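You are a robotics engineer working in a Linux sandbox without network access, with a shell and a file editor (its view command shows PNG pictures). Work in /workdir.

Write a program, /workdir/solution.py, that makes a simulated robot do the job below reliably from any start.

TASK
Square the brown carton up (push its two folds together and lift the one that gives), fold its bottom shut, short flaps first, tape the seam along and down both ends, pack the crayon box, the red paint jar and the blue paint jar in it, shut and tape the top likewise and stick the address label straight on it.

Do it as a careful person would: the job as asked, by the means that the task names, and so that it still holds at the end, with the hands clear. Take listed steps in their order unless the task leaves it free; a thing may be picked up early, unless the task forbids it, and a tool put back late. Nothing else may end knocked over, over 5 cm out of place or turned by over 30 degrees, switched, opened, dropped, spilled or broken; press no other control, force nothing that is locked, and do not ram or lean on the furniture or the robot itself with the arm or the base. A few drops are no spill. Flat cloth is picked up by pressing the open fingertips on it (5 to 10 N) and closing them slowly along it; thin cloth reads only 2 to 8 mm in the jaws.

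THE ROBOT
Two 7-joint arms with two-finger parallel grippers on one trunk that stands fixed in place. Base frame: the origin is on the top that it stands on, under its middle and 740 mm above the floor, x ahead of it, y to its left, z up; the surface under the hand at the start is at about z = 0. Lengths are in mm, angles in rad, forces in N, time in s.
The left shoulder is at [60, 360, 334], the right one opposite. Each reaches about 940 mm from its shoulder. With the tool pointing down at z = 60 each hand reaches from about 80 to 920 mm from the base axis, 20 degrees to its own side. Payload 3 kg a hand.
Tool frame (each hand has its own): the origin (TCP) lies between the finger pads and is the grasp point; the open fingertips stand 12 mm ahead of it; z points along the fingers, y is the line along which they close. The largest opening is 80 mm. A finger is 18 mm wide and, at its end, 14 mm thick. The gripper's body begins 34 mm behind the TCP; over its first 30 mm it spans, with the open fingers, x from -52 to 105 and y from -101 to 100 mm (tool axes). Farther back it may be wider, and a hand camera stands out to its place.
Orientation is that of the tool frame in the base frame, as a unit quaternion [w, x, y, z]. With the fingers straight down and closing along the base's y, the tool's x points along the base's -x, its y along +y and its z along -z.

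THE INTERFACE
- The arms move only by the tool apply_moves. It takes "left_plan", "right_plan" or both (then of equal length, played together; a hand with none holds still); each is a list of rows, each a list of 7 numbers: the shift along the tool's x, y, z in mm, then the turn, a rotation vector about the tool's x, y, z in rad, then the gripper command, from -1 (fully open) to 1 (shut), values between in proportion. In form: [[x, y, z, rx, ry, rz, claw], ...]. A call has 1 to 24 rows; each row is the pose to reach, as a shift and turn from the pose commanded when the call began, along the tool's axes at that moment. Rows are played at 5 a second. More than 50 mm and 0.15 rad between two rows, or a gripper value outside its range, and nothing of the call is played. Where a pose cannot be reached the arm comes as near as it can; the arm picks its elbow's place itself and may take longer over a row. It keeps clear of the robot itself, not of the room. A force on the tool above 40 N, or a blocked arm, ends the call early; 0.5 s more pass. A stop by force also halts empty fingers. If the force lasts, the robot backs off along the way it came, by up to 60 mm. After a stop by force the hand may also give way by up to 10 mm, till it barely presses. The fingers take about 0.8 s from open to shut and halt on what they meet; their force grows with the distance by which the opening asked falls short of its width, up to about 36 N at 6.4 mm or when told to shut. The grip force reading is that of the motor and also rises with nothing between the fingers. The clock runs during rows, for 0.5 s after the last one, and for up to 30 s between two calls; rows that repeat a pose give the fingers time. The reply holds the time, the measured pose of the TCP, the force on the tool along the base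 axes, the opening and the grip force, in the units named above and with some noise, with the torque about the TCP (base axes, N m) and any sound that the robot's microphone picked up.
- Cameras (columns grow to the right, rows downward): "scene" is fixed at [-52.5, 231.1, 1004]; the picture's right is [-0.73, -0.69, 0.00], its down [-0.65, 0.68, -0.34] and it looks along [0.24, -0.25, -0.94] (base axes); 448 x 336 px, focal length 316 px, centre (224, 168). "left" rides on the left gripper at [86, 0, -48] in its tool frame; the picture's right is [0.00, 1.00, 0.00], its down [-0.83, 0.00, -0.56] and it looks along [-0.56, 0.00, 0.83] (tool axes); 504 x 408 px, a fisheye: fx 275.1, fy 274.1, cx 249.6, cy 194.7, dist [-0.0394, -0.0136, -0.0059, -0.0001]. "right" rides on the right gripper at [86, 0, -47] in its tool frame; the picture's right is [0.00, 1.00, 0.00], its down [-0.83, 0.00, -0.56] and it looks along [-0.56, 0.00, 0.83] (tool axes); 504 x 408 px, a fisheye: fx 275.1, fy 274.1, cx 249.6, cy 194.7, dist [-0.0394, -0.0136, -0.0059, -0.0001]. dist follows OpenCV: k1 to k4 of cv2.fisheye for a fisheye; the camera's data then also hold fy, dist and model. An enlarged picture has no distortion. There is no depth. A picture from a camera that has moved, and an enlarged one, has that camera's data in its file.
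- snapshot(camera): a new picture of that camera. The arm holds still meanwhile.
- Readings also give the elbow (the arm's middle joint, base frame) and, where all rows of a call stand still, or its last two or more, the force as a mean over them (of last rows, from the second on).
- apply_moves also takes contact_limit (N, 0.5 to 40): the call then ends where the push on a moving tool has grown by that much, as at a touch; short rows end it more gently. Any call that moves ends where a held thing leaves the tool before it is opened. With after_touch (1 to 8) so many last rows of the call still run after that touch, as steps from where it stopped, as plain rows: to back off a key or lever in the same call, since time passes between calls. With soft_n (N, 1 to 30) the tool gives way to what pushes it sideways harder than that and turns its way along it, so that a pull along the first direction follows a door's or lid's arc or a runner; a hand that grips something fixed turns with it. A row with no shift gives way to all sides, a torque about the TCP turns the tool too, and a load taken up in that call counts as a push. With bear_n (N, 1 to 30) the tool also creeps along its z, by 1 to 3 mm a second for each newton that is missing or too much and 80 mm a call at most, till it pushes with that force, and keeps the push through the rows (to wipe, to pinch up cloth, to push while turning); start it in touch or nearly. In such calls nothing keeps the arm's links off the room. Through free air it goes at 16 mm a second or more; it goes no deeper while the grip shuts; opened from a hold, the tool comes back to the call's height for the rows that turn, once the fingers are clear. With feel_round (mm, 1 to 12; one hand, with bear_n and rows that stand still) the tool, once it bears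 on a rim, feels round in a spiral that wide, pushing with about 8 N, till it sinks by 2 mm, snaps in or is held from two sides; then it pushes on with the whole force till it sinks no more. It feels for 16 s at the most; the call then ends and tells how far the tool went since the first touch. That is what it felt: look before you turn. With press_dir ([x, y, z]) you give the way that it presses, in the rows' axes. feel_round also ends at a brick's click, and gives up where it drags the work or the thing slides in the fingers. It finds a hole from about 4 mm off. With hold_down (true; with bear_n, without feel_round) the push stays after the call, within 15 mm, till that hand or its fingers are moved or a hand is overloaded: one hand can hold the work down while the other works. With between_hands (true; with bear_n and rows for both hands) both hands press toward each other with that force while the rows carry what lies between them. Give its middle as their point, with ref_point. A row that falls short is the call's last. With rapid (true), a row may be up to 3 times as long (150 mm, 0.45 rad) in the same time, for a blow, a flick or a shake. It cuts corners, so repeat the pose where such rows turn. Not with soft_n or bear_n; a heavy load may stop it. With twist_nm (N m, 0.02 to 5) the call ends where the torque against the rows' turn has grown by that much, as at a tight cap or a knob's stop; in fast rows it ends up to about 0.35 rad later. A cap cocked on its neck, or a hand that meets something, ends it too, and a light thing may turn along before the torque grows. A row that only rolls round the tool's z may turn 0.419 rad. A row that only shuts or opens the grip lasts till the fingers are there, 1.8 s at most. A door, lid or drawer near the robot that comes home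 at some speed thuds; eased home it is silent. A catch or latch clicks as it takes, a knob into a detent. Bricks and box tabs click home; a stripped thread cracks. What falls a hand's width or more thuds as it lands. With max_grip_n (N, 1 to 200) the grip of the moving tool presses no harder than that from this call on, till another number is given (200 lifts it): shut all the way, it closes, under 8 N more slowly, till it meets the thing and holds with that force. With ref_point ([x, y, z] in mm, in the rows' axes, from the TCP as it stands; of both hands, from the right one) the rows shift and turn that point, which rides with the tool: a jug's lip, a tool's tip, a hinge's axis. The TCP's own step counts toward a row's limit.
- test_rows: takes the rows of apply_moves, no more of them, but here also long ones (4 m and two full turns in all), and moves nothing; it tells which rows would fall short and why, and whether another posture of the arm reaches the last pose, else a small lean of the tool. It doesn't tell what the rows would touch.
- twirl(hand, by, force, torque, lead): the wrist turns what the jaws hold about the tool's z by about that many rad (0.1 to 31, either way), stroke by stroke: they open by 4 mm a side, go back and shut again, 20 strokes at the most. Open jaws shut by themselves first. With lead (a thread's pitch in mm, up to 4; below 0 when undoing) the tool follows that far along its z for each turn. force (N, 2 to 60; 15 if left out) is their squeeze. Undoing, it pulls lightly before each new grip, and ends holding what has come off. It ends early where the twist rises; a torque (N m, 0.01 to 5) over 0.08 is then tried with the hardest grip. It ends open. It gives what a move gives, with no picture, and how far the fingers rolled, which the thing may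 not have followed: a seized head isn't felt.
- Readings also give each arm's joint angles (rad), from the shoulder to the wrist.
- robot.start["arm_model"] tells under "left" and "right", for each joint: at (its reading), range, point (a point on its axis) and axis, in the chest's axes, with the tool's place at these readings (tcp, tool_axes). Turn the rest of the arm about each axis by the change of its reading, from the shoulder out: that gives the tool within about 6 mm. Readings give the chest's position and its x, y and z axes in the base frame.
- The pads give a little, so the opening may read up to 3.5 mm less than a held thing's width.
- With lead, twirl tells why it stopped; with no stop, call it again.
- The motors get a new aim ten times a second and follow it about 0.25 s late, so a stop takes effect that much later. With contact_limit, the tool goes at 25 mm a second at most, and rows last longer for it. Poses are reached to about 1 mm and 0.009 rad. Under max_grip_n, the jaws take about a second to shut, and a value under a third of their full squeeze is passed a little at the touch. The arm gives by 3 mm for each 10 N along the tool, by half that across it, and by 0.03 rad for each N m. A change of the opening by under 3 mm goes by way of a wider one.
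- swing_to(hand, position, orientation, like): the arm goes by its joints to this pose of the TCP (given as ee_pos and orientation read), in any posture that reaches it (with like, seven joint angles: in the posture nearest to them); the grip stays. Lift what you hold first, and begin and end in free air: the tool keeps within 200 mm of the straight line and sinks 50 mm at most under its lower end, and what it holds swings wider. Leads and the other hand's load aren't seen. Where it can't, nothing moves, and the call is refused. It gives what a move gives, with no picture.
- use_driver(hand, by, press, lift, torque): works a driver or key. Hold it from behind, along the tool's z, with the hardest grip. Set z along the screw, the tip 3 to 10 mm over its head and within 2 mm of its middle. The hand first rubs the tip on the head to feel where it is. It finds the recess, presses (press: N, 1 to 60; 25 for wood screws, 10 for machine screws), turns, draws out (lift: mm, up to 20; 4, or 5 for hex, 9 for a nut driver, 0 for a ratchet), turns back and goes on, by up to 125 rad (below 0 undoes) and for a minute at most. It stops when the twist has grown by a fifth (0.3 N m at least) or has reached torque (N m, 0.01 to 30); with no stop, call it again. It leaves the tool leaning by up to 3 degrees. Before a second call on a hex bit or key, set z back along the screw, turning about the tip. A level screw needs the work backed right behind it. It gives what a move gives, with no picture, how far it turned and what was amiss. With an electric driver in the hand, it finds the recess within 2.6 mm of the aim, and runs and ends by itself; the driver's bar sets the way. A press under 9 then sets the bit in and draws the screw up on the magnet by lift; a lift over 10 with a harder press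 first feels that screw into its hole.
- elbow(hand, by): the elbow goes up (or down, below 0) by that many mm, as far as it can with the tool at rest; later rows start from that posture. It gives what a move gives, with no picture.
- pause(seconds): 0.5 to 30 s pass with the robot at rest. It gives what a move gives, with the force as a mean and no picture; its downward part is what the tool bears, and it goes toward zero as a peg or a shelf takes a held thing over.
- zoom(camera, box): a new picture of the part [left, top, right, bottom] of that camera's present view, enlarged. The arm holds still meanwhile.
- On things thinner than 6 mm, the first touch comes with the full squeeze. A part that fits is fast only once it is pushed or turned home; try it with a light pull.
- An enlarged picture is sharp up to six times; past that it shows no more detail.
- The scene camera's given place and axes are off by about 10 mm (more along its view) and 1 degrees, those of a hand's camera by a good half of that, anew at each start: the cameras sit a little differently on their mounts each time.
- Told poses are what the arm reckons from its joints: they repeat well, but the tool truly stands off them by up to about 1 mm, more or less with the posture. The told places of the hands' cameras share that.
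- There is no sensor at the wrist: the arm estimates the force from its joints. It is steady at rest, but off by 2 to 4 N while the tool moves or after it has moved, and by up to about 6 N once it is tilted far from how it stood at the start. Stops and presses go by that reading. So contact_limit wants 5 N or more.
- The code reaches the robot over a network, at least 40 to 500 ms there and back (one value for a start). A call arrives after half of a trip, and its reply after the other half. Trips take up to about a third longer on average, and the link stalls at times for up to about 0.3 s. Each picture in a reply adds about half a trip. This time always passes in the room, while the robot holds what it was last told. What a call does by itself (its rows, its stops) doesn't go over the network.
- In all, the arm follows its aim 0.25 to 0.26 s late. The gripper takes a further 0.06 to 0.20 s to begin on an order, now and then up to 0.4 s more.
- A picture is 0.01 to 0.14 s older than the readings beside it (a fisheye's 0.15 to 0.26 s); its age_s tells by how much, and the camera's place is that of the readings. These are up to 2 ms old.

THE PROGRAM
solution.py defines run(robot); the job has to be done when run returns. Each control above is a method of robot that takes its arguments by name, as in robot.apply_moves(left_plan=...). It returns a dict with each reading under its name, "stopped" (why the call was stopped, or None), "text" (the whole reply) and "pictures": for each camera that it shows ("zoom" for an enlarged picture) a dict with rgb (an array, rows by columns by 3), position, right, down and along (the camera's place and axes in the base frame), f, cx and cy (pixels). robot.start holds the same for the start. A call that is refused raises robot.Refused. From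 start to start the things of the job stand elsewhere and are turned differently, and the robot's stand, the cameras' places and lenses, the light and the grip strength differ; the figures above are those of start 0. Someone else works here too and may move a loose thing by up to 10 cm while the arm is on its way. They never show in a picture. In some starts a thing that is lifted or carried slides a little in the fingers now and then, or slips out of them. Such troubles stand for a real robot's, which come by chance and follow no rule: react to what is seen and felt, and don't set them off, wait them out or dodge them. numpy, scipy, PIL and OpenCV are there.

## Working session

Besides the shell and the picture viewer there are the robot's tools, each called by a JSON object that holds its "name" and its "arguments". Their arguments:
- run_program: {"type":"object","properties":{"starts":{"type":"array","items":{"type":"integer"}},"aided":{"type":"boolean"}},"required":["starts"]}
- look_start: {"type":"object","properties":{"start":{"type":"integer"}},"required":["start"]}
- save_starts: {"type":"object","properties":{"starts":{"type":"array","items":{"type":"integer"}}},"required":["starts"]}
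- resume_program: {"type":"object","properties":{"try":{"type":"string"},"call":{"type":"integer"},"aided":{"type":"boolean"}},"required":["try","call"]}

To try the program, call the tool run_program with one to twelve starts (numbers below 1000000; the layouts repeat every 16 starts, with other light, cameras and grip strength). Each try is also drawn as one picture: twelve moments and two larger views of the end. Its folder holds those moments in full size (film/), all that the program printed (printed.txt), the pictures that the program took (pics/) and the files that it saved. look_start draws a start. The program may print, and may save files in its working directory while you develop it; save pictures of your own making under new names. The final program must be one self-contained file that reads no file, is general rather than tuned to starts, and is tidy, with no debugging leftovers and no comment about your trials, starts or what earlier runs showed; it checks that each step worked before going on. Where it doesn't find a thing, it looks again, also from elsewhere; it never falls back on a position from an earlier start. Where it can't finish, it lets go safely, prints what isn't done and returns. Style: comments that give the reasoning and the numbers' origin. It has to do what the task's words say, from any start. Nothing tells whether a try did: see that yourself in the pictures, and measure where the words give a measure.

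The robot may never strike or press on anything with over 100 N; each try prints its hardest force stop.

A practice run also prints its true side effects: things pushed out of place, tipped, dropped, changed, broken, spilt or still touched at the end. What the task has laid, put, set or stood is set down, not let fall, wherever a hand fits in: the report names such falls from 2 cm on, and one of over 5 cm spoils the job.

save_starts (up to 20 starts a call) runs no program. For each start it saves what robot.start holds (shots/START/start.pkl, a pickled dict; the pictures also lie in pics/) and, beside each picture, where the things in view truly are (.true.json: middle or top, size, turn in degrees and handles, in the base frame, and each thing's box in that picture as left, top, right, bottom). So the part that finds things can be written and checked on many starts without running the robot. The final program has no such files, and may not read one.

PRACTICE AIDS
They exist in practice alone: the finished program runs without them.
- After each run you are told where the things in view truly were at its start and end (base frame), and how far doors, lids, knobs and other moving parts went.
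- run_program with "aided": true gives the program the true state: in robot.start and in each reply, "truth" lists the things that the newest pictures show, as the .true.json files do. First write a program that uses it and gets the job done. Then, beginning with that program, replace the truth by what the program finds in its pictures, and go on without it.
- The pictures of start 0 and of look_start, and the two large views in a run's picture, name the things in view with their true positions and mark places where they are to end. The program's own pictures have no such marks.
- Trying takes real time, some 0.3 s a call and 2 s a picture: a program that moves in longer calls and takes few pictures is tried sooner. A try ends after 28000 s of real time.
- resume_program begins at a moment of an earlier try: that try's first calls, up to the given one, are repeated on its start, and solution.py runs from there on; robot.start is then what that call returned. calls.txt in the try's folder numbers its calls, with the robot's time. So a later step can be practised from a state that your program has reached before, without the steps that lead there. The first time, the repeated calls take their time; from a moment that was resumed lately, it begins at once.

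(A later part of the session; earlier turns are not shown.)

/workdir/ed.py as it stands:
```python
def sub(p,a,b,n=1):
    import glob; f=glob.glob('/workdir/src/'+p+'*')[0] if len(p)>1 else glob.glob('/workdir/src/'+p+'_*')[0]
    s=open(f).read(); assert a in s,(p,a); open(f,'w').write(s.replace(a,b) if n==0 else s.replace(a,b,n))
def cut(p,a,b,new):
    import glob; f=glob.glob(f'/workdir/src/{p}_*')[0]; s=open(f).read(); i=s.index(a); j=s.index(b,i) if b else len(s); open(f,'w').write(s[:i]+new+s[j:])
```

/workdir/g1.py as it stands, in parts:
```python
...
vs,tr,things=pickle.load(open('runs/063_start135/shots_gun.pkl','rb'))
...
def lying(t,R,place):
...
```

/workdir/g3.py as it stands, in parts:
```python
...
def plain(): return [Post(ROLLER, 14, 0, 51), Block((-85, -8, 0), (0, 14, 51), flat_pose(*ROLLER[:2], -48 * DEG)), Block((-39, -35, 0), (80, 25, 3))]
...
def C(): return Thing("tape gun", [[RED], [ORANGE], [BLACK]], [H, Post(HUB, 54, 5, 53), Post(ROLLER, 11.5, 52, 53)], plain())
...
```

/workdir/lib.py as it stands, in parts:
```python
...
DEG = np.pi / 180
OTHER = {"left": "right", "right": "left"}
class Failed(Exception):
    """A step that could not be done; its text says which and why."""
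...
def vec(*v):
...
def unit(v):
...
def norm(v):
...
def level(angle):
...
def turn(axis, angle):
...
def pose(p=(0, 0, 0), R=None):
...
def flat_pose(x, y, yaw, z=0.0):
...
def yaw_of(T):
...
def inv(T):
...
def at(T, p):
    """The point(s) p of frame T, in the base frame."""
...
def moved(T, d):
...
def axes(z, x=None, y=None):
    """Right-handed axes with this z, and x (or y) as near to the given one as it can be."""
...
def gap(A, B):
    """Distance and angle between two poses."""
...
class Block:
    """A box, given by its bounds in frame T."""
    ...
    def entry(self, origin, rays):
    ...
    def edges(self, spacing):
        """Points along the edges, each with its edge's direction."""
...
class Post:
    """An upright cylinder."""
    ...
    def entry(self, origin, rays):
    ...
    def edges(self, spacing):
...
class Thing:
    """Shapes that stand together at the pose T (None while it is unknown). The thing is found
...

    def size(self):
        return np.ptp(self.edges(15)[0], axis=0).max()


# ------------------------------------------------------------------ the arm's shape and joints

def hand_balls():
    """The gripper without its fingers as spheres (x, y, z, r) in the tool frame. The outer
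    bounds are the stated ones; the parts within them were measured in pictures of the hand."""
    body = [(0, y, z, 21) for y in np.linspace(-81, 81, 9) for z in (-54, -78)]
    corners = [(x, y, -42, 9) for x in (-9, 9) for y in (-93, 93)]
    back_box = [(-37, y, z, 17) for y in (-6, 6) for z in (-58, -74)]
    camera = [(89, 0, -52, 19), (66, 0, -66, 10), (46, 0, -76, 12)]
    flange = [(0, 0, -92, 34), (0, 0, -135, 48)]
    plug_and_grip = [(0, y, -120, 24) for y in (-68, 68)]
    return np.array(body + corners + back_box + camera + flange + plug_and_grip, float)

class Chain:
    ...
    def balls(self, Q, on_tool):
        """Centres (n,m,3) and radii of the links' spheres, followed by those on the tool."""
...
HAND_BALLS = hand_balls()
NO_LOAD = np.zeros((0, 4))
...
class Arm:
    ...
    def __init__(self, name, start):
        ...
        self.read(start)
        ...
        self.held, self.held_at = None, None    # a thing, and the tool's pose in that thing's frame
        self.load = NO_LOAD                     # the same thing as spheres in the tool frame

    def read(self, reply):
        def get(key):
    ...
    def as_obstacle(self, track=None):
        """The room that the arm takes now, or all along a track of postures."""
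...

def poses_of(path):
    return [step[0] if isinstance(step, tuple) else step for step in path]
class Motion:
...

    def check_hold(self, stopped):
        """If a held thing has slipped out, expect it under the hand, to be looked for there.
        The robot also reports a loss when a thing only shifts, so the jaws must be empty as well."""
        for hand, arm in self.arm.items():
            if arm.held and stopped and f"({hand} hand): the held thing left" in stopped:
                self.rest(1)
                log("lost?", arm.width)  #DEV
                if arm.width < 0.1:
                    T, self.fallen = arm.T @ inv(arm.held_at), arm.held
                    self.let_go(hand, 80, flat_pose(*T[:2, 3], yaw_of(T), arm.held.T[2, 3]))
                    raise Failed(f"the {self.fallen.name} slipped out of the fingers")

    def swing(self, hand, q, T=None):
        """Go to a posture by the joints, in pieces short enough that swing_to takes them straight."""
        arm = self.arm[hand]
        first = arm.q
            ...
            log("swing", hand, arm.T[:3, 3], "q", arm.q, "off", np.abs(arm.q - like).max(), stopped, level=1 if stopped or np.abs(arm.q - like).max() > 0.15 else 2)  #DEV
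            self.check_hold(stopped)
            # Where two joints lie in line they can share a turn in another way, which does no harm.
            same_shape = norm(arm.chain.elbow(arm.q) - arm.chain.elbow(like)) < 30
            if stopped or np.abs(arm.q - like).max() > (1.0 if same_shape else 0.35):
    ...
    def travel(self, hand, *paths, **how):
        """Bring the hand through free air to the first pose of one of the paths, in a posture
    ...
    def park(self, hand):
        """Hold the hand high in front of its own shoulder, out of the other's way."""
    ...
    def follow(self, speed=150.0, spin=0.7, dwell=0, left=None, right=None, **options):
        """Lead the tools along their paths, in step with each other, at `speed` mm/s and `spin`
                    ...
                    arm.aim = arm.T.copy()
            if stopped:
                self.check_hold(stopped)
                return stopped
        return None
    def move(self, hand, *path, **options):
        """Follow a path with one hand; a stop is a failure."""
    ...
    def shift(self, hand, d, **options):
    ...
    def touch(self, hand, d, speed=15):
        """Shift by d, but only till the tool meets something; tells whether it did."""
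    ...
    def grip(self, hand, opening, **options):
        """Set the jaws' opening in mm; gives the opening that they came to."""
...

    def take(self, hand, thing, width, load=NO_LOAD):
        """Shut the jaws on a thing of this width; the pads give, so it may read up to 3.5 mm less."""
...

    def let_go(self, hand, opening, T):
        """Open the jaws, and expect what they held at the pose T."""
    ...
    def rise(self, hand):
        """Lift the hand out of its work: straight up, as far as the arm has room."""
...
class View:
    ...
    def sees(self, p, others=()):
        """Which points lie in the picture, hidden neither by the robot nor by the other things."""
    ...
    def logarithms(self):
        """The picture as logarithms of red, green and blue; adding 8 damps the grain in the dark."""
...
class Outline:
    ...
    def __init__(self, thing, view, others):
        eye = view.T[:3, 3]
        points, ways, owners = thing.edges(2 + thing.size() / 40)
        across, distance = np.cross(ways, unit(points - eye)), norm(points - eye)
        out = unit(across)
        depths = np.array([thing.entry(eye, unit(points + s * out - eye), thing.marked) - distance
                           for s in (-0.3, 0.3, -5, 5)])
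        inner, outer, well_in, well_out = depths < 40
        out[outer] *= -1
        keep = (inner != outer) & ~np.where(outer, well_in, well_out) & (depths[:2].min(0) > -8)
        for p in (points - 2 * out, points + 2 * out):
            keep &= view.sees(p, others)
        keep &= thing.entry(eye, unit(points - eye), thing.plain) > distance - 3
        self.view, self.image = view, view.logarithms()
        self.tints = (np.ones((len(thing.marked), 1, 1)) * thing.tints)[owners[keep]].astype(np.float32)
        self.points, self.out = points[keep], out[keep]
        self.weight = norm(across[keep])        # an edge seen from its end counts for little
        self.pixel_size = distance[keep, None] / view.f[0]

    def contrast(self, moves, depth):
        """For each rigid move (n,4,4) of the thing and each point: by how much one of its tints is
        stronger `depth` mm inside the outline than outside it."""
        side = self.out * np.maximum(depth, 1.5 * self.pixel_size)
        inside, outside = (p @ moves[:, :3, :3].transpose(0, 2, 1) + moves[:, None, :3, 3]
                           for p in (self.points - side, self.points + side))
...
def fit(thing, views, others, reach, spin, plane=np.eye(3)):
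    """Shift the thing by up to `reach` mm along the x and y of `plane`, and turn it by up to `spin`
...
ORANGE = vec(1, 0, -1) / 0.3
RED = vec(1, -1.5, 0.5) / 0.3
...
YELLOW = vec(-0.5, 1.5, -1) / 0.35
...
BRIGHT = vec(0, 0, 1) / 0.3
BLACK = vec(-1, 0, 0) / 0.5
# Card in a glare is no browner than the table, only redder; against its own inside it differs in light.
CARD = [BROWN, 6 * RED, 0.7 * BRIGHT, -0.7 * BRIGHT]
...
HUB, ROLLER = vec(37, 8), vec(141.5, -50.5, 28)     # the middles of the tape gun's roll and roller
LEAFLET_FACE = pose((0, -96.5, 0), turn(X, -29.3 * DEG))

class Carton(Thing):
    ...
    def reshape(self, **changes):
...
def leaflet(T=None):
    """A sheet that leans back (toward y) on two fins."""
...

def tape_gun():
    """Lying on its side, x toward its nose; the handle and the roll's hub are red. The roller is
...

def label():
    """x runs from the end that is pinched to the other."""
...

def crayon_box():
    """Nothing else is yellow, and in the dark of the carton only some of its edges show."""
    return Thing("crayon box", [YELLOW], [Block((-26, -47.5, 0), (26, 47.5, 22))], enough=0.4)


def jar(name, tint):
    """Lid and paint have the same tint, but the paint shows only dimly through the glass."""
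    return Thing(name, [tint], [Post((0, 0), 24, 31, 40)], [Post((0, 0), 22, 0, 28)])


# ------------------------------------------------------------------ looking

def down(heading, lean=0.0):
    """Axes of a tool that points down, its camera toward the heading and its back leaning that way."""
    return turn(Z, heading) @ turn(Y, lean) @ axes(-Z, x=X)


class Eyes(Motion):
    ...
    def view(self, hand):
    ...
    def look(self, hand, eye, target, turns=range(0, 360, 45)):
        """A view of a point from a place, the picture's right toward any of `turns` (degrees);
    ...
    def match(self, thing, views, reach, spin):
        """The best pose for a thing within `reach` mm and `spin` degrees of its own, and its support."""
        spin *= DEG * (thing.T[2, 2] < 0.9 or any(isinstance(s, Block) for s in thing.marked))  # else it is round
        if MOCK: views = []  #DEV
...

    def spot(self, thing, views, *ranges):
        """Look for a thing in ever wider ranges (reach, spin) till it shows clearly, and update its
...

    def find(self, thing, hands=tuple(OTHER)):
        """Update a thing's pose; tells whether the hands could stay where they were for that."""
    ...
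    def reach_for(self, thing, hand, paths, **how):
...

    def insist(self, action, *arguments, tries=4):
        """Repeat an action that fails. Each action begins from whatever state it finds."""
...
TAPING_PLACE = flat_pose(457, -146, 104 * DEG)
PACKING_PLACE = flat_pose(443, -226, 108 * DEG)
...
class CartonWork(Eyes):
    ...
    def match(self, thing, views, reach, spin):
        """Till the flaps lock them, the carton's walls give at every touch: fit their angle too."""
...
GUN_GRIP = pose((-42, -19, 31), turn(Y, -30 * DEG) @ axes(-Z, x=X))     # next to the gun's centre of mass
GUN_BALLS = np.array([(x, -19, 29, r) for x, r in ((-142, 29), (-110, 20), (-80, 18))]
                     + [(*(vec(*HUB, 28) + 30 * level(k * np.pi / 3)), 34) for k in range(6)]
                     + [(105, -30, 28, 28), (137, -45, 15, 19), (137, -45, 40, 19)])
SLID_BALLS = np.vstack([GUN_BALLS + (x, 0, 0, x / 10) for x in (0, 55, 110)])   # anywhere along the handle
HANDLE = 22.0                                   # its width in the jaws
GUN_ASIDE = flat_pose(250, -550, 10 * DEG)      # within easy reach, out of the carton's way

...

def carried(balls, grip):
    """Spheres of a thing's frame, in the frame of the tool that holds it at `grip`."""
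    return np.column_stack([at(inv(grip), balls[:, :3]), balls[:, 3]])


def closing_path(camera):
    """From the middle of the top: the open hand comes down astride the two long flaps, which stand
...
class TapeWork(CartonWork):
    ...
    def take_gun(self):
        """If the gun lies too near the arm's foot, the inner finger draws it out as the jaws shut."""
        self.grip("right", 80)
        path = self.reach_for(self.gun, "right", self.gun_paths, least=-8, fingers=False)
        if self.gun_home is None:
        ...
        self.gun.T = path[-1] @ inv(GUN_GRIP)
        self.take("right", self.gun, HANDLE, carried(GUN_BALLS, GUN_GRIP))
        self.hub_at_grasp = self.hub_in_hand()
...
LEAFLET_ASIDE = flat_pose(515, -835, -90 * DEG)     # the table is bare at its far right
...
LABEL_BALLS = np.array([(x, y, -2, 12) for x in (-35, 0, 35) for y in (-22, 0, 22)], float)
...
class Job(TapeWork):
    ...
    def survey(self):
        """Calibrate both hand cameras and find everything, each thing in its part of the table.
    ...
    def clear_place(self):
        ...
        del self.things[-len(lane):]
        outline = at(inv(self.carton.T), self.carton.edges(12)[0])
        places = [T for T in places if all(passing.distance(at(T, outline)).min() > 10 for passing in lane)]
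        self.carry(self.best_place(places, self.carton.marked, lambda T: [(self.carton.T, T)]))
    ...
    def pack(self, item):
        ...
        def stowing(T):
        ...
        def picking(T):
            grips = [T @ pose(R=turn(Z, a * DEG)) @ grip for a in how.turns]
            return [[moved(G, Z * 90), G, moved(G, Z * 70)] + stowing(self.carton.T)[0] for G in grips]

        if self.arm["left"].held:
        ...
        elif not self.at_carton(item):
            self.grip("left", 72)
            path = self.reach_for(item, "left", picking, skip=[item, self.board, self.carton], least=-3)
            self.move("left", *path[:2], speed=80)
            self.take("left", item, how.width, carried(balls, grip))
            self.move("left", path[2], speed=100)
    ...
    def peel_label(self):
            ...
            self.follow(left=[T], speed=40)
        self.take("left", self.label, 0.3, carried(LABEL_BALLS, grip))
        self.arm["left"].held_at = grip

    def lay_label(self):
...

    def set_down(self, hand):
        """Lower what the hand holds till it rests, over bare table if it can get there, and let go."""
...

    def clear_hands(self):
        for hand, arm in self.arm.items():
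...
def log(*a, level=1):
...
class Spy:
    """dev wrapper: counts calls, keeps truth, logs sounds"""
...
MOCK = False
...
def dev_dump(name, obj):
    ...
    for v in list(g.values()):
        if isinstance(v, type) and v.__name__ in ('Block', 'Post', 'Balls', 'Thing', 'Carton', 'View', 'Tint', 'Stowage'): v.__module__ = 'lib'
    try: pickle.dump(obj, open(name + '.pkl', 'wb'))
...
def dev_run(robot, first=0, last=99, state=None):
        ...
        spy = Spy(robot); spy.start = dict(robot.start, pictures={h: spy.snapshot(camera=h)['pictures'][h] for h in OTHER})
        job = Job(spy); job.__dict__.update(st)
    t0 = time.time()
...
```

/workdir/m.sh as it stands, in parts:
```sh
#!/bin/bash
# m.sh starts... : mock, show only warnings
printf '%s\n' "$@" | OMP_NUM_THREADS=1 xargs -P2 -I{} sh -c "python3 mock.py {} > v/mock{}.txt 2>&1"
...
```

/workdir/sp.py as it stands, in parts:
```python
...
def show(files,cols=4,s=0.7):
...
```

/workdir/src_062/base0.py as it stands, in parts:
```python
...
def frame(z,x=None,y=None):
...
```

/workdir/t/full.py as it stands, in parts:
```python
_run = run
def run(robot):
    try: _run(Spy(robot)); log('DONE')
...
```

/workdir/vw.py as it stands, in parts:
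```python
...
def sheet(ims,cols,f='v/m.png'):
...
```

```bash
cd /workdir; cat > /tmp/e2.py <<'EOF'
from ed import *
cut('d','        eye = view.T[:3, 3]\n        points, ways, owners','        self.points, self.out = points[keep]','''        eye = view.T[:3, 3]
        points, ways, owners = thing.edges(2 + thing.size() / 40)
        across, distance = np.cross(ways, unit(points - eye)), norm(points - eye)
        tints = np.ones((len(thing.marked), 1, 1)) * thing.tints
        alike = (tints[:, None] == tints[owners]).all((2, 3))

        def depth(p):
            """How far behind each point a shape of its own tint is seen, when looking at p."""
            entries = [thing.entry(eye, unit(p - eye), [shape]) for shape in thing.marked]
            return np.where(alike, entries, np.inf).min(0) - distance

        out = unit(across)
        depths = np.array([depth(points + s * out) for s in (-0.3, 0.3, -5, 5)])
        inner, outer, well_in, well_out = depths < 40
        out[outer] *= -1
        keep = (inner != outer) & ~np.where(outer, well_in, well_out) & (depths[:2].min(0) > -8)
        for p in (points - 2 * out, points + 2 * out):
            keep &= view.sees(p, others)
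        for shape, same in itertools.zip_longest(thing.marked + thing.plain, alike, fillvalue=False):
            keep &= same | (thing.entry(eye, unit(points - eye), [shape]) > distance - 3)
        self.view, self.image = view, view.logarithms()
        self.tints = tints[owners[keep]].astype(np.float32)
''')
EOF
PYTHONPATH=. python3 /tmp/e2.py; python3 build.py t/full.py
sed -i 's/^def C().*/def C(): return Thing("tape gun", [[RED], [RED], [ORANGE], [BLACK]], [H, Post(HUB, 37, 53.5, 54.5), Post(HUB, 54, 5, 53), Post(ROLLER, 11.5, 52, 53)], plain())/' g3.py; python3 g3.py
cat > g4.py <<'EOF'
from g1 import *
from g3 import C
ims=[]
for pair in ((0,1),(1,2)):
    res=[]
    for R in rests:
        g=C(); g.T=lying(g,R,(330,-560,0)); t0=time.time()
        T,s=fit(g,[vs[k] for k in pair],others,260,np.pi); res.append((s,T)); print(pair,round(s,2),at(T,(0,0,29)),round(yaw_of(T)/DEG),round(time.time()-t0))
    g.T=max(res,key=lambda r:r[0])[1]; ims+=[draw(vs[k],[g],.7,others) for k in pair]
sheet(ims,4)
EOF
python3 g4.py
```

```text
132 127
[[ 0.52  0.57  0.83  0.84  0.91]
 [ 0.02  0.03  0.1   0.4   0.51]
 [ 0.    0.    0.    0.    0.  ]
 [ 0.    0.    0.    0.    0.  ]
 [-0.   -0.   -0.    0.    0.  ]
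 [-1.88 -1.38  0.77  1.95  2.68]
 [-2.8  -1.95 -0.24  1.48  2.38]]
[[ 0.49  0.61  0.85  0.86  0.94]
 [ 0.03  0.04  0.09  0.33  0.36]
 [-1.64 -1.12  0.03  0.52  1.26]
 [-0.71 -0.32  0.51  2.34  2.69]
 [-1.42 -1.16 -0.17  0.36  2.67]
 [-2.14 -1.38  0.88  1.74  2.26]
 [-2.69 -2.58 -0.87  0.52  0.99]]
056_start3/spot128_tap16.pkl 0.52 [ 0.6   0.13 -1.2   1.7  -0.53]
056_start3/spot137_tap16.pkl 0.52 [ 0.55  0.21  0.36  1.   -0.41]
056_start3/spot146_tap16.pkl 0.52 [ 0.56  0.16  0.31  1.6  -0.87]
056_start3/spot416_tap16.pkl 0.54 [ 0.55  0.09  0.52 -0.11  0.  ]
059_start116/spot403_tap16.pkl 0.09 [  0.12   0.07 -20.79   1.47   0.28]
059_start118/spot403_tap16.pkl 0.4 [ 0.37  0.66 -0.96 -2.97  1.15]
059_start118/spot422_tap16.pkl 0.38 [ 0.31  0.85 -0.08 -0.24  0.11]
059_start118/spot472_tap16.pkl 0.12 [ 0.17  0.79 -4.56  8.13  7.09]
062_start131/spot127_tap16.pkl 0.53 [ 0.49  0.19  0.95 -0.15  2.67]
062_start132/spot426_tap16.pkl 0.04 [ 0.05  0.87 -0.13  0.28 -0.33]
(0, 1) 0.08 [ 524.34 -520.14   29.  ] 127 12
(0, 1) 0.36 [ 469.36 -511.88   86.85] -38 9
(0, 1) 0.23 [ 279.46 -582.73   50.55] -92 8
(0, 1) 0.16 [ 278.33 -567.81   46.82] 93 6
(0, 1) 0.22 [ 486.39 -461.02   25.5 ] -64 4
(1, 2) 0.13 [ 183.12 -365.31   29.  ] -20 11
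(1, 2) 0.27 [ 468.69 -511.88   86.85] -37 6
(1, 2) 0.11 [ 495.5  -501.52   50.55] -116 6
(1, 2) 0.06 [ 453.89 -502.76   46.82] -41 9
(1, 2) 0.22 [ 509.16 -475.13   25.5 ] -102 3
```

View /workdir/v/m.png

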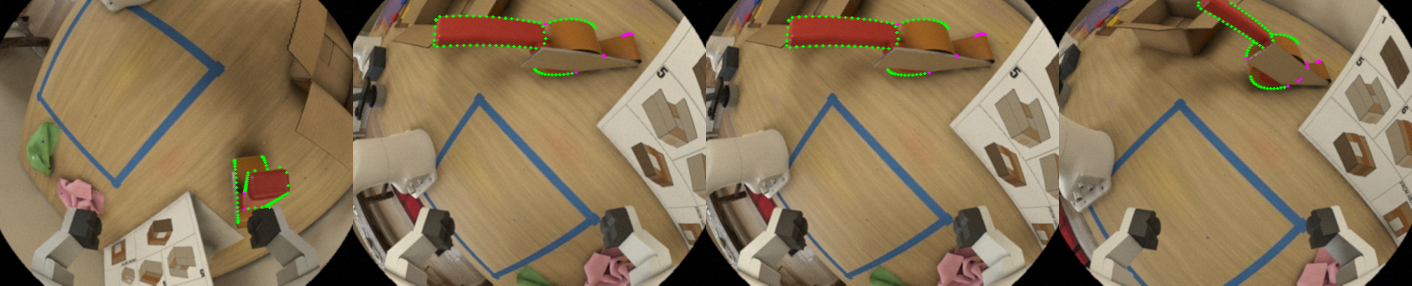

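```bash
cd /workdir; cat > /tmp/e2.py <<'EOF'
from ed import *
cut('d','        depths = np.array([depth(points + s * out)','        for p in (points - 2 * out','''        depths = np.array([depth(points + s * out) for s in (-0.3, 0.3)])
        inner, outer = depths < 40
        out[outer] *= -1
        keep = (inner != outer) & (depths.min(0) > -8)
        keep &= (depth(points - 2.5 * out) < 40) & (depth(points + 5 * out) >= 40)      # no sliver, no crack
''')
EOF
PYTHONPATH=. python3 /tmp/e2.py; python3 build.py t/full.py; python3 g4.py; sed -i 's/, Post(ROLLER, 11.5, 52, 53)\]/]/; s/, \[BLACK\]\]/]/' g3.py;  python3 g4.py; python3 g3.py | tail -n +9
```

```text
(0, 1) 0.08 [ 524.34 -520.14   29.  ] 127 11
(0, 1) 0.36 [ 469.36 -511.88   86.85] -38 9
(0, 1) 0.22 [ 278.96 -583.48   50.55] -92 8
(0, 1) 0.16 [ 278.33 -567.81   46.82] 93 6
(0, 1) 0.22 [ 486.39 -461.02   25.5 ] -64 4
(1, 2) 0.13 [ 183.12 -365.31   29.  ] -20 11
(1, 2) 0.27 [ 468.69 -511.88   86.85] -37 6
(1, 2) 0.11 [ 495.5  -501.52   50.55] -116 6
(1, 2) 0.06 [ 453.89 -502.76   46.82] -41 9
(1, 2) 0.22 [ 509.16 -475.13   25.5 ] -102 4
(0, 1) 0.03 [ 494.21 -533.03   29.  ] 74 9
(0, 1) 0.86 [ 469.31 -512.85   86.85] -39 6
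(0, 1) 0.16 [ 278.5  -584.48   50.55] -93 6
(0, 1) 0.17 [ 277.67 -564.03   46.82] 93 5
(0, 1) 0.19 [ 484.6  -472.11   25.5 ] -67 4
(1, 2) 0.07 [ 413.21 -346.36   29.  ] -67 8
(1, 2) 0.82 [ 468.21 -512.19   86.85] -39 5
(1, 2) 0.12 [ 497.98 -501.76   50.55] -123 5
(1, 2) 0.02 [ 454.1  -501.47   46.82] -43 7
(1, 2) 0.24 [ 509.53 -474.17   25.5 ] -102 4
[[ 0.63  0.8   0.89  0.93  0.95]
 [ 0.01  0.04  0.16  0.27  0.32]
 [-1.45 -1.19  0.04  1.11  1.37]
 [-2.34 -1.79 -0.28  0.67  1.09]
 [-1.18  0.06  1.87  3.06  3.7 ]
 [-1.58 -1.21  0.63  1.93  2.04]
 [-3.05 -1.32  0.04  1.43  1.81]]
056_start3/spot128_tap16.pkl 0.52 [ 0.9   0.2  -0.62 -0.17  2.07]
056_start3/spot137_tap16.pkl 0.52 [ 0.87  0.26  0.4  -0.16  2.15]
056_start3/spot146_tap16.pkl 0.52 [0.86 0.23 0.22 0.1  2.22]
056_start3/spot416_tap16.pkl 0.54 [ 0.8   0.06 -0.48  0.26 -0.47]
059_start116/spot403_tap16.pkl 0.09 [  0.11   0.08 -23.47   3.43  -0.82]
059_start118/spot403_tap16.pkl 0.4 [ 0.18  0.75 34.32  1.65  0.76]
059_start118/spot422_tap16.pkl 0.38 [ 0.06  0.95 25.7   0.34 -0.15]
059_start118/spot472_tap16.pkl 0.12 [ 0.15  0.7   3.56 -1.65 -1.12]
062_start131/spot127_tap16.pkl 0.53 [0.89 0.2  0.82 0.37 1.89]
062_start132/spot426_tap16.pkl 0.04 [  0.03   0.87  -9.39  11.81 -15.85]
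```

```bash
cd /workdir; cat > /tmp/e2.py <<'EOF'
from ed import *
cut('d','        depths = np.array([depth(points + s * out)','        for p in (points - 2 * out','''        depths = np.array([depth(points + s * out) for s in (-0.3, 0.3, -5, 5)])
        inner, outer, well_in, well_out = depths < 40
        out[outer] *= -1
        keep = (inner != outer) & ~np.where(outer, well_in, well_out) & (depths[:2].min(0) > -8)
''')
EOF
PYTHONPATH=. python3 /tmp/e2.py; python3 build.py t/full.py
cat > g5.py <<'EOF'
from g3 import *
Hs=[None,H,Block((-153.5,-30,15),(-25,-8,44)),Block((-153.5,-31.5,14),(-25,-9.5,42)),Block((-153.5,-30,13),(-25,-8,40))]
def M(h): return tape_gun() if h is None else Thing("tape gun", [[RED], [RED], [ORANGE]], [h, Post(HUB, 37, 53.5, 54.5), Post(HUB, 54, 5, 53)], plain())
def f1(f):
    cv2.setNumThreads(1)
    thing,views,others,reach,spin,T0,t=get(f); out=[]
    if not t: return None
    for h in Hs:
        g=M(h); g.T=thing.T; T,s=fit(g,views,others,reach,spin); out.append((s,*at(inv(T),t['centre'])[:2],t['yaw']-yaw_of(T)/DEG))
    return out
if __name__=='__main__':
    r=np.array([x for x in Pool(2).map(f1,sorted(glob.glob('runs/05[456]*/spot*tap16.pkl')),1) if x]); r=r[r[:,0,0]>.45]; print(len(r))
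    for k in range(len(Hs)): print(*np.percentile(r[:,k],[0,10,50,90,100],axis=0).T.round(1 if k>9 else 2))
EOF
python3 g5.py
```

```text
103
[0.52 0.72 0.84 0.84 0.85] [-1.88 -0.93  0.56  1.54  3.29] [-3.04 -2.11 -0.58  0.85  2.38] [-1.83  0.15  0.73  1.31  1.78]
[0.8  0.83 0.88 0.92 0.93] [-1.71 -0.93  0.36  1.49  2.49] [-3.05 -1.21 -0.05  0.88  1.81] [-2.76 -2.15 -1.54 -0.88  2.25]
[0.79 0.83 0.88 0.92 0.93] [-1.68 -0.82  0.49  1.86  2.12] [-3.42 -2.13 -0.8   0.13  2.72] [-1.4  -0.92 -0.37  0.35  3.49]
[0.8  0.83 0.88 0.91 0.93] [-1.38 -0.41  0.87  1.91  2.65] [-4.55 -2.8  -1.55 -0.63  1.98] [-0.13  0.37  0.88  1.42  4.58]
[0.8  0.84 0.89 0.92 0.93] [-1.37 -0.57  0.64  1.9   2.5 ] [-3.45 -2.24 -1.14 -0.18  2.13] [-0.77 -0.4   0.15  0.73  3.49]
```

```bash
cd /workdir; cat > /tmp/e3.py <<'EOF'
from ed import *
# ---- things
cut('e','def tape_gun():','def label():','''# One way for a thing to lie, and how it is put right from there. turned: its axes; pinch, across,
# width: where the jaws take it, along which of its axes, and how wide it is there; tilted: its axes
# as it is set down again, past the angle from which it tips toward its proper side.
Rest = collections.namedtuple("Rest", "turned pinch across width tilted")
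UPRIGHT = np.eye(3)
ITEM_LEVELS = (4, 27, 105)      # on the table, the board or the carton's floor; on the box; on a flap


class Loose(Thing):
    """A thing that may slip out of the fingers, and land in any of its rests at any of the levels."""

    def __init__(self, name, tints, marked, plain, rests, levels, enough):
        super().__init__(name, tints, marked, plain, enough=enough)
        self.rests, self.levels = rests, levels

    def rest(self):
        return max(self.rests, key=lambda rest: rest.turned[2] @ self.T[2, :3])

    def upright(self):
        return self.rest().turned is UPRIGHT

    def guesses(self):
        return [self.lying(rest.turned, (*self.middle()[:2], z)) for z in self.levels for rest in self.rests]


def tape_gun():
    """Lying on its side plate, x toward its nose; the handle and the roll's hub are red. It can also
    stand on its roll and nose, on its roll and handle, or on its back. With the plate upward, it
    needs two quarter turns."""
    standing = [turn(Y, nose * DEG) @ turn(X, side * DEG) for nose, side in ((48, -90), (-22, -90), (-7, 90))]
    rests = [Rest(UPRIGHT, (-42, -19, 31), Y, HANDLE, UPRIGHT),
             *[Rest(R, (-58, -19, 27), Z, 28, turn(X, R[1, 2] * 40 * DEG) @ R) for R in standing],
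             Rest(turn(X, np.pi), (-52, -19, 23), Y, HANDLE, standing[0])]
    return Loose("tape gun", [[RED], [RED], [ORANGE]],
                 [Block((-153.5, -30, 13), (-25, -8, 40)), Post(HUB, 37, 53.5, 54.5), Post(HUB, 54, 5, 53)],
                 [Block((-39, -35, 0), (80, 25, 3)), Post(ROLLER, 14, 0, 51),
                  Block((-85, -8, 0), (0, 14, 51), flat_pose(*ROLLER[:2], -48 * DEG))], rests, [0], 0.5)


''')
cut('e','def crayon_box():',None,'''def crayon_box():
    """Nothing else is yellow, and in the dark of the carton only some of its edges show."""
    rests = [Rest(UPRIGHT, (0, 0, 21), X, 52, UPRIGHT),
             Rest(turn(Y, 90 * DEG), (-18, 0, 11), Z, 22, turn(Y, 55 * DEG)),
             Rest(turn(X, 90 * DEG), (0, 30, 11), X, 52, turn(X, 25 * DEG))]
    return Loose("crayon box", [YELLOW], [Block((-26, -47.5, 0), (26, 47.5, 22))], [], rests, ITEM_LEVELS, 0.4)


def jar(name, tint):
    """Lid and paint have the same tint, but the paint shows only dimly through the glass."""
    rests = [Rest(UPRIGHT, (0, 0, 34), X, 48, UPRIGHT),
             Rest(turn(X, 90 * DEG), (0, 0, 19), X, 45.5, turn(X, 22 * DEG)),
             Rest(turn(X, 180 * DEG), (0, 0, 16), X, 45.5, turn(X, 112 * DEG))]
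    return Loose(name, [tint], [Post((0, 0), 24, 31, 40)], [Post((0, 0), 22, 0, 28)], rests, ITEM_LEVELS, 0.6)


''')
sub('e','BLACK = vec(-1, 0, 0) / 0.5\n','')
sub('e','LEAFLET_FACE =','HANDLE = 22.0                                       # the width of its handle in the jaws\nLEAFLET_FACE =')
sub('h','HANDLE = 22.0                                   # its width in the jaws\n','')
sub('a','''    def size(self):
        return np.ptp(self.edges(15)[0], axis=0).max()
''','''    def size(self):
        return np.ptp(self.edges(15)[0], axis=0).max()

    def rims(self):
        """Points along the edges of all shapes, in the thing's own frame."""
        return np.array([point for shape in self.marked + self.plain for point, _ in shape.edges(12)])

    def lying(self, R, place):
        """The pose with axes R in which it rests on a place."""
        points = self.rims() @ R.T
        return pose(vec(*place) - (*points.mean(0)[:2], points[:, 2].min()), R)

    def guesses(self):
        """The poses round which to search for it."""
        return [self.T]
''')
# ---- motion
cut('c','    def check_hold(self, stopped):','    def swing(self','''    def check_hold(self, stopped):
        """If a held thing has slipped out, expect it under the hand, to be looked for there.
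        The robot also reports a loss when a thing only shifts, so it is the empty jaws that count."""
        for hand, arm in self.arm.items():
            if MOCK: return  #DEV
            if arm.held and (arm.width < 0.1 or f"({hand} hand): the held thing left" in str(stopped)):
                self.rest(1)
                log("lost?", arm.width)  #DEV
                if arm.width < 0.1:
                    thing, T = arm.held, arm.T @ inv(arm.held_at)
                    self.let_go(hand, 80, flat_pose(*T[:2, 3], yaw_of(T), thing.T[2, 3]))
                    self.fallen = thing, [hand]
                    raise Failed(f"the {thing.name} slipped out of the fingers")

''')
sub('c','''            if stopped:
                self.check_hold(stopped)
                return stopped''','''            self.check_hold(stopped)
            if stopped:
                return stopped''')
# ---- eyes
sub('f','(thing.T[2, 2] < 0.9 or any(isinstance(s, Block) for s in thing.marked))  # else it is round','(abs(thing.T[2, 2]) < 0.9 or isinstance(thing.marked[0], Block))      # else it is round')
cut('f','    def spot(self','    def find(self','''    def spot(self, thing, views, *ranges, guesses=None):
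        """Look for a thing in ever wider ranges (reach, spin) till it shows clearly, and update its
        pose. A chance likeness just where the thing was expected is rare, so that counts for more."""
        expected, found = thing.T, []
        for guess, (reach, spin) in itertools.product(guesses or [expected], ranges):
            thing.T = guess
            T, support = self.match(thing, views, reach, spin)
            found.append((support * (4 / 3 if gap(T, expected)[0] < 12 else 1), T))
            if found[-1][0] > 0.9:
                break
        support, T = max(found, key=lambda f: f[0])
        thing.T = T if support >= thing.enough else expected
        return support >= thing.enough

    def search(self, thing, hands, reach=240, spin=90):
        """Look for a thing from one side after another. One that may have fallen can lie any way
        round and on top of another, which it takes two views to tell."""
        middle, views, loose = thing.middle(), [], isinstance(thing, Loose)
        for bearing, hand in itertools.product((150, 210, 90, 270, 0, 180), hands):
            eye = vec(*middle[:2], 330 + middle[2] / 2) + 130 * level(bearing * DEG)
            eye[0] = np.clip(eye[0], 260, 520)      # where the hands have room
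            if self.arm[OTHER[hand]].as_obstacle().distance(eye) < 200:
                self.park(OTHER[hand])
            new = self.look(hand, eye, middle)
            views = views[-1:] + new
            if new and len(views) > loose:
                if self.spot(thing, views, (reach, 180 if loose else spin), guesses=thing.guesses()):
                    return
        raise Failed(f"the {thing.name} was not found")

''')
cut('f','    def insist(self',None,'''    # -------------------------------------------------------------- after a mishap

    def set_down(self, hand, tilted=UPRIGHT):
        """Lower what the hand holds till it rests, over bare table if it can get there, and let go."""
        arm = self.arm[hand]
        place = max(BARE[hand], key=lambda p: min(thing.distance(vec(*p, 50)) for thing in self.things))
        grips = [arm.held.lying(turn(Z, a * DEG) @ tilted, (*place, 0)) @ arm.held_at for a in range(-135, 181, 45)]
        with contextlib.suppress(Failed):
            self.travel(hand, *[[moved(G, Z * 70), moved(G, Z * 30)] for G in grips])
        if arm.held:
            self.touch(hand, -Z * arm.aim[2, 3])
            self.let_go(hand, min(arm.width + 24, 80), arm.T @ inv(arm.held_at))
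            self.follow(**{hand: [arm.aim @ pose(-Z * 60)]}, speed=40)

    def put_right(self, thing, hand):
        """Take a fallen thing as it lies and set it down on bare table, tipped toward its proper side."""
        rest, arm = thing.rest(), self.arm[hand]
        self.park(OTHER[hand])
        self.grip(hand, rest.width + 28)

        def handy(grip):
            """Whether the hand points down and stays off the thing and the table, before and after."""
            centres, radii = at(grip, HAND_BALLS[:, :3]), HAND_BALLS[:, 3]
            ends = [thing.lying(R, (0, 0, 0)) for R in (rest.turned, rest.tilted)]
            room = np.min([at(T, centres)[:, 2] for T in ends] + [thing.distance(at(thing.T, centres))], 0)
            return (room > radii).all() and all((T @ grip)[2, 2] < -0.45 for T in ends)

        grips = [pose(rest.pinch, turn(rest.across, lean * DEG) @ axes(-rest.turned[2], y=side * rest.across))
                 for side in (1, -1) for lean in (-45, -22, 0, 22, 45)]
        grips = list(filter(handy, grips))
        log("put right", thing.name, [r is rest for r in thing.rests].index(True), len(grips))  #DEV
        path = self.reach_for(thing, hand, lambda T: [[T @ G @ pose(-Z * 90), T @ G] for G in grips],
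                              fingers=False, least=-8)
        if thing.rest() is rest:
            self.move(hand, *path, speed=60)
            self.take(hand, thing, rest.width, carried(np.insert(thing.rims()[::3], 3, 10, 1), inv(thing.T) @ arm.aim))
            self.shift(hand, Z * 60, speed=60)
            self.set_down(hand, rest.tilted)
            self.search(thing, [hand], 120)

    def fetch(self, thing, hand, opening, paths, **how):
        """Like reach_for, for a thing that may have fallen so that it can't be taken as it lies."""
        for _ in range(4):
            if thing.upright():
                with contextlib.suppress(Failed):
                    self.grip(hand, opening)
                    path = self.reach_for(thing, hand, paths, **how)
                    if thing.upright():
                        return path
            self.put_right(thing, hand)
        raise Failed(f"the {thing.name} would not lie so that it can be taken")

    def insist(self, action, *arguments, tries=5):
        """Repeat an action that fails. Each action begins from whatever state it finds."""
        for tries_left in reversed(range(tries)):
            try:
                if self.fallen:
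                    self.search(*self.fallen)
                    self.fallen = None
                return action(*arguments)
            except Failed as why:
                log("FAILED", why, " > ".join(f.name for f in traceback.extract_tb(sys.exc_info()[2])[1:]))  #DEV
                if not tries_left:
                    self.fallen = None
                    raise
                print(f"Trying again, as {why}.")
                for hand in ("right", "left"):
                    self.rise(hand)


''')
sub('f','def down(heading','''# Places within each hand's easy reach, among which to choose one that is bare.
BARE = {"left": list(itertools.product((280, 380, 480), (20, 110, 200))), "right": [(360, -540), (330, -470)]}


def down(heading''')
cut('h','def carried(balls','def closing_path','')
sub('c','def poses_of(path):','''def carried(balls, grip):
    """Spheres of a thing's frame, in the frame of the tool that holds it at `grip`."""
    return np.column_stack([at(inv(grip), balls[:, :3]), balls[:, 3]])


def poses_of(path):''')
sub('h','''        self.grip("right", 80)
        path = self.reach_for(self.gun, "right", self.gun_paths, least=-8, fingers=False)''','''        path = self.fetch(self.gun, "right", 80, self.gun_paths, least=-8, fingers=False)''')
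cut('i','    def set_down(self','    def clear_hands','')
sub('i','''            grips = [T @ pose(R=turn(Z, a * DEG)) @ grip for a in how.turns]
            return [[moved(G, Z * 90), G, moved(G, Z * 70)] + stowing(self.carton.T)[0] for G in grips]
''','''            """An item may have fallen next to the carton, so the hand keeps off that as well as it can."""
            grips = [T @ pose(R=turn(Z, a * DEG)) @ grip for a in how.turns]
            room = [(self.carton.distance(at(G, HAND_BALLS[:, :3])) - HAND_BALLS[:, 3]).min() for G in grips]
            return [[moved(G, Z * 90), G, moved(G, Z * 70)] + stowing(self.carton.T)[0]
                    for G, spare in zip(grips, room) if spare > min(0, max(room) - 15)]
''')
sub('i','''            self.grip("left", 72)
            path = self.reach_for(item, "left", picking,''','''            path = self.fetch(item, "left", 72, picking,''')
sub('i','at(inv(self.carton.T), self.carton.edges(12)[0])\n','self.carton.rims()\n')
EOF
PYTHONPATH=. python3 /tmp/e3.py; python3 build.py t/full.py
for r in runs/062_start1{28,30,31,32,33,34,41} runs/059*; do awk '/take label/{f=1} /STEP .* press/{f=0} f&&/rows left/{for(i=1;i<NF;i++) if($i=="w") printf "%s ",$(i+1)} END{print ""}' $r/log.txt; done
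```

```text
0.30 0.30 0.30 0.30 0.30 0.30 0.30 12.2 12.2 12.2 
0.40 0.40 0.40 0.40 0.40 0.40 0.40 12.5 12.5 12.5 
0.30 0.30 0.30 0.30 0.30 0.30 0.30 12.3 12.3 12.3 
0.30 0.50 0.50 0.50 0.50 0.50 0.50 12.5 12.5 12.5 
0.40 0.40 0.40 0.40 0.40 0.40 0.40 12.3 12.3 12.3 
0.30 0.30 0.30 0.30 0.30 0.30 0.30 12.2 12.2 12.2 
0.00 0.00 0.00 0.00 0.00 0.00 0.00 12.1 12.1 12.1 
0.40 0.40 0.40 0.40 0.40 0.40 0.40 12.4 12.4 12.4 
0.50 0.50 0.50 0.50 0.50 0.50 0.50 12.5 12.5 12.5 
0.30 0.30 0.30 0.30 0.30 0.30 0.30 12.2 12.2 12.2 
0.30 0.30 0.30 0.30 0.30 0.30 0.30 12.4 12.4 12.4 
0.50 0.50 0.50 0.50 0.50 0.50 0.50 12.4 12.4 12.4 
0.50 0.50 0.50 0.50 0.50 0.50 0.50 12.5 12.5 12.5 
0.40 0.40 0.40 0.40 0.40 0.40 0.40 12.3 12.3 12.3 
0.30 0.30 0.30 0.30 0.30 0.30 0.30 12.5 12.5 12.5 
0.40 0.40 0.40 0.40 0.40 0.40 0.40 12.4 12.4 12.4 
0.40 0.40 0.40 0.40 0.40 0.40 0.40 12.4 12.4 12.4 
0.40 0.40 0.40 0.40 0.40 0.40 0.40 12.4 12.4 12.4 
0.30 0.30 0.30 0.30 0.30 0.30 0.30 12.4 12.4 12.4 
```

```bash
cd /workdir; grep -B9 -A12 "take label" runs/062_start141/log.txt | sed -E 's/ err .* w / w /; s/ q \[[^]]*\]//' | cut -c1-150; grep -h "rows left" runs/062_start141/log.txt | grep -o " w 0\.[0-9]*" | sort | uniq -c; grep -h "take label" runs/0[56]*/log.txt | awk '{print $4}' | sort | uniq -c; grep -h hanging runs/05[89]*/log.txt runs/062*/log.txt | awk '{printf "%s ",$3}'
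```

```text
  #457 swing left [-43.9 158.4 142.5] off 0.08 None
  #458 TEXT taken
#458 spot label 16 sup 0.91 [39.5 168.4] 6.06 moved 1.25
  #459 rows left t 961.5 [-2.90 162.0 82.3] w 24.2 None
  #460 rows left t 963.6 [-4.40 161.8 90.3] w 1.90 None
  #461 rows left t 964.6 [-0.60 162.1 97.5] w 0.30 None
  #462 rows left t 966.0 [8.20 163.2 122.5] w 0.30 None
  #463 rows left t 967.6 [25.5 164.8 152.5] w 0.30 None
  #464 rows left t 969.4 [50.0 167.6 192.7] w 0.30 None
#464 take label 0.30
  #464 choices left 70 (14 carton@(9, 19)/10)
  #465 swing left [-123.0 111.4 330.2] off 0.02 None
  #466 swing left [-151.6 155.6 625.1] off 0.00 None
  #467 swing left [119.8 128.3 848.5] off 0.04 None
  #468 swing left [128.6 -110.6 680.6] off 0.05 None
  #469 swing left [237.5 -194.8 441.0] off 0.02 None
  #470 swing left [404.8 -88.6 239.1] off 0.01 None
  #471 rows right t 987.5 [400.2 -480.3 400.0] w 80.0 None
  #471 choices right 75 (3 other0@(7, 39)/8)
  #472 swing right [433.2 -418.8 378.4] off 0.01 None
  #473 swing right [453.4 -341.2 339.5] off 0.02 None
  #474 swing right [448.4 -253.5 284.6] off 0.02 None
     19  w 0.00
      4  w 0.30
      3 0.20
     11 0.30
     10 0.40
      5 0.50
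      1 0.60
      1 3.40
      2 3.70
      4 3.90
      1 4.00
      1 4.20
      2 4.30
      1 4.70
0.59 0.54 0.55 0.54 0.60 0.57 0.60 0.57 0.68 0.58 0.57 0.60 0.55 0.57 0.47 0.57 0.55 0.54 0.60 0.60 0.69 0.61 0.52 0.58 0.69 
```

```bash
cd /workdir; cat > /tmp/e4.py <<'EOF'
from ed import *
sub('c','''        The robot also reports a loss when a thing only shifts, so it is the empty jaws that count."""''','''        The robot also reports a loss when a thing only shifts, and paper may read as empty jaws;
        so for paper it takes both signs, while for thicker things the jaws decide."""''')
sub('c','''            if arm.held and (arm.width < 0.1 or f"({hand} hand): the held thing left" in str(stopped)):''','''            reported = f"({hand} hand): the held thing left" in str(stopped)
            if arm.held and (reported or arm.width < arm.held_width / 2 - 1):''')
sub('c','''        self.load = NO_LOAD                     # the same thing as spheres in the tool frame
''','''        self.held_width, self.load = 0, NO_LOAD  # its width, and its shape as spheres in the tool frame
''')
cut('c','    def take(self','    def let_go','''    def hold(self, hand, thing, grip, balls):
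        """Note that the hand now holds a thing, with the tool at `grip` in the thing's frame."""
        arm = self.arm[hand]
        arm.held, arm.held_at, arm.held_width, arm.load = thing, grip, arm.width, carried(balls, grip)
        self.things.remove(thing)

    def take(self, hand, thing, width, balls=NO_LOAD):
        """Shut the jaws on a thing of this width; the pads give, so it may read up to 3.5 mm less."""
        arm = self.arm[hand]
        self.grip(hand, 0)
        log("take", thing.name, arm.width)  #DEV
        if MOCK: arm.width = width  #DEV
        if not max(width - 3.5, width / 3) < arm.width < width + 2:
            self.grip(hand, min(width + 24, 80))
            raise Failed(f"the jaws missed the {thing.name}")
        self.hold(hand, thing, inv(thing.T) @ arm.aim, balls)

''')
sub('f','carried(np.insert(thing.rims()[::3], 3, 10, 1), inv(thing.T) @ arm.aim))','np.insert(thing.rims()[::3], 3, 10, axis=1))')
sub('h','HANDLE, carried(GUN_BALLS, GUN_GRIP))','HANDLE, GUN_BALLS)')
sub('i','how.width, carried(balls, grip))','how.width, balls)')
sub('i','''        self.take("left", self.label, 0.3, carried(LABEL_BALLS, grip))
        self.arm["left"].held_at = grip
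''','''        log("take label", self.arm["left"].width, self.match(self.label, [self.view("left")], 16, 6)[1])  #DEV
        if MOCK: self.arm["left"].width = 0.3  #DEV
        if self.arm["left"].width < 0.15 and self.spot(self.label, [self.view("left")], (16, 6)):
            raise Failed("the label stayed on the feeder")
        self.hold("left", self.label, grip, LABEL_BALLS)
''')
sub('dev',"'Tint', 'Stowage')","'Tint', 'Stowage', 'Loose', 'Rest')")
sub('dev',"job = Job(spy); job.__dict__.update(st)","""job = Job(spy); new = {t.name: t for t in [job.gun, *job.items]}; items = job.items; job.__dict__.update(st)
        for t in [job.gun, *job.items]: new[t.name].T = t.T
        job.things = [new.get(t.name, t) for t in job.things]; job.gun, job.items = new['tape gun'], items
        globals().get('dev_setup', id)(job)""")
EOF
PYTHONPATH=. python3 /tmp/e4.py
cat > t/mk.py <<'EOF'
def run(robot):
    job = Job(Spy(robot))
    job.survey(); job.leaflet.T = LEAFLET_ASIDE; job.gun.T = GUN_ASIDE
    job.carton.T = PACKING_PLACE; job.carton.reshape(quarters=0, walls=90, short=-77, long=-51, lower=90)
    rng = np.random.default_rng(len(job.robot.truth) + int(job.board.T[0, 3])); job.search = lambda *a: None
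    job.touch = lambda h, d: log('STEP', 'down', job.arm[h].aim[:3, 3]) or log('DONE', at(job.arm[h].aim @ inv(job.arm[h].held_at), job.arm[h].held.rims())[:, 2].min())
    for thing, hand, box in ((list(job.items)[0], 'left', ((220, -60), (480, 40))), (list(job.items)[1], 'left', ((220, -60), (480, 40))), (job.gun, 'right', ((300, -560), (560, -400)))):
        if thing is job.gun: job.carton.T = TAPING_PLACE; job.carton.reshape(short=90, long=47)
        home = thing.T
        for k, rest in list(enumerate(thing.rests)) * 2:
            thing.T = thing.lying(turn(Z, rng.uniform(0, 6.3)) @ rest.turned, (*rng.uniform(*box), 4))
            log('STEP', thing.name[:3] + str(k))
            try: job.put_right(thing, hand)
            except Failed as e: log('FAILED', e)
            thing.T = home
EOF
python3 build.py t/mk.py; time ./m.sh 3 4
```

```text
== 3
sdown DONE 70.0;sred1 left (-14 carton@(1, 43)/4);sred1 FAILED the left hand found no way to [420. -28. 92.];sdown DONE 70.0;sred1 left (-4 carton@(2, 33)/4);sdown DONE 70.0;stap3 right ();stap3 = {hand: self.travel(hand, *choices[hand], **how) for hand in choices};stap3 tuple index out of range;
== 4
sdown DONE 70.0;scra2 left (-3 carton@(3, 36)/4);sdown DONE 70.0;sred1 left (-3 carton@(3, 43)/4);sdown DONE 70.0;stap3 right ();stap3 = {hand: self.travel(hand, *choices[hand], **how) for hand in choices};stap3 tuple index out of range;
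real	0m43.103s
user	1m10.587s
sys	0m0.525s
```

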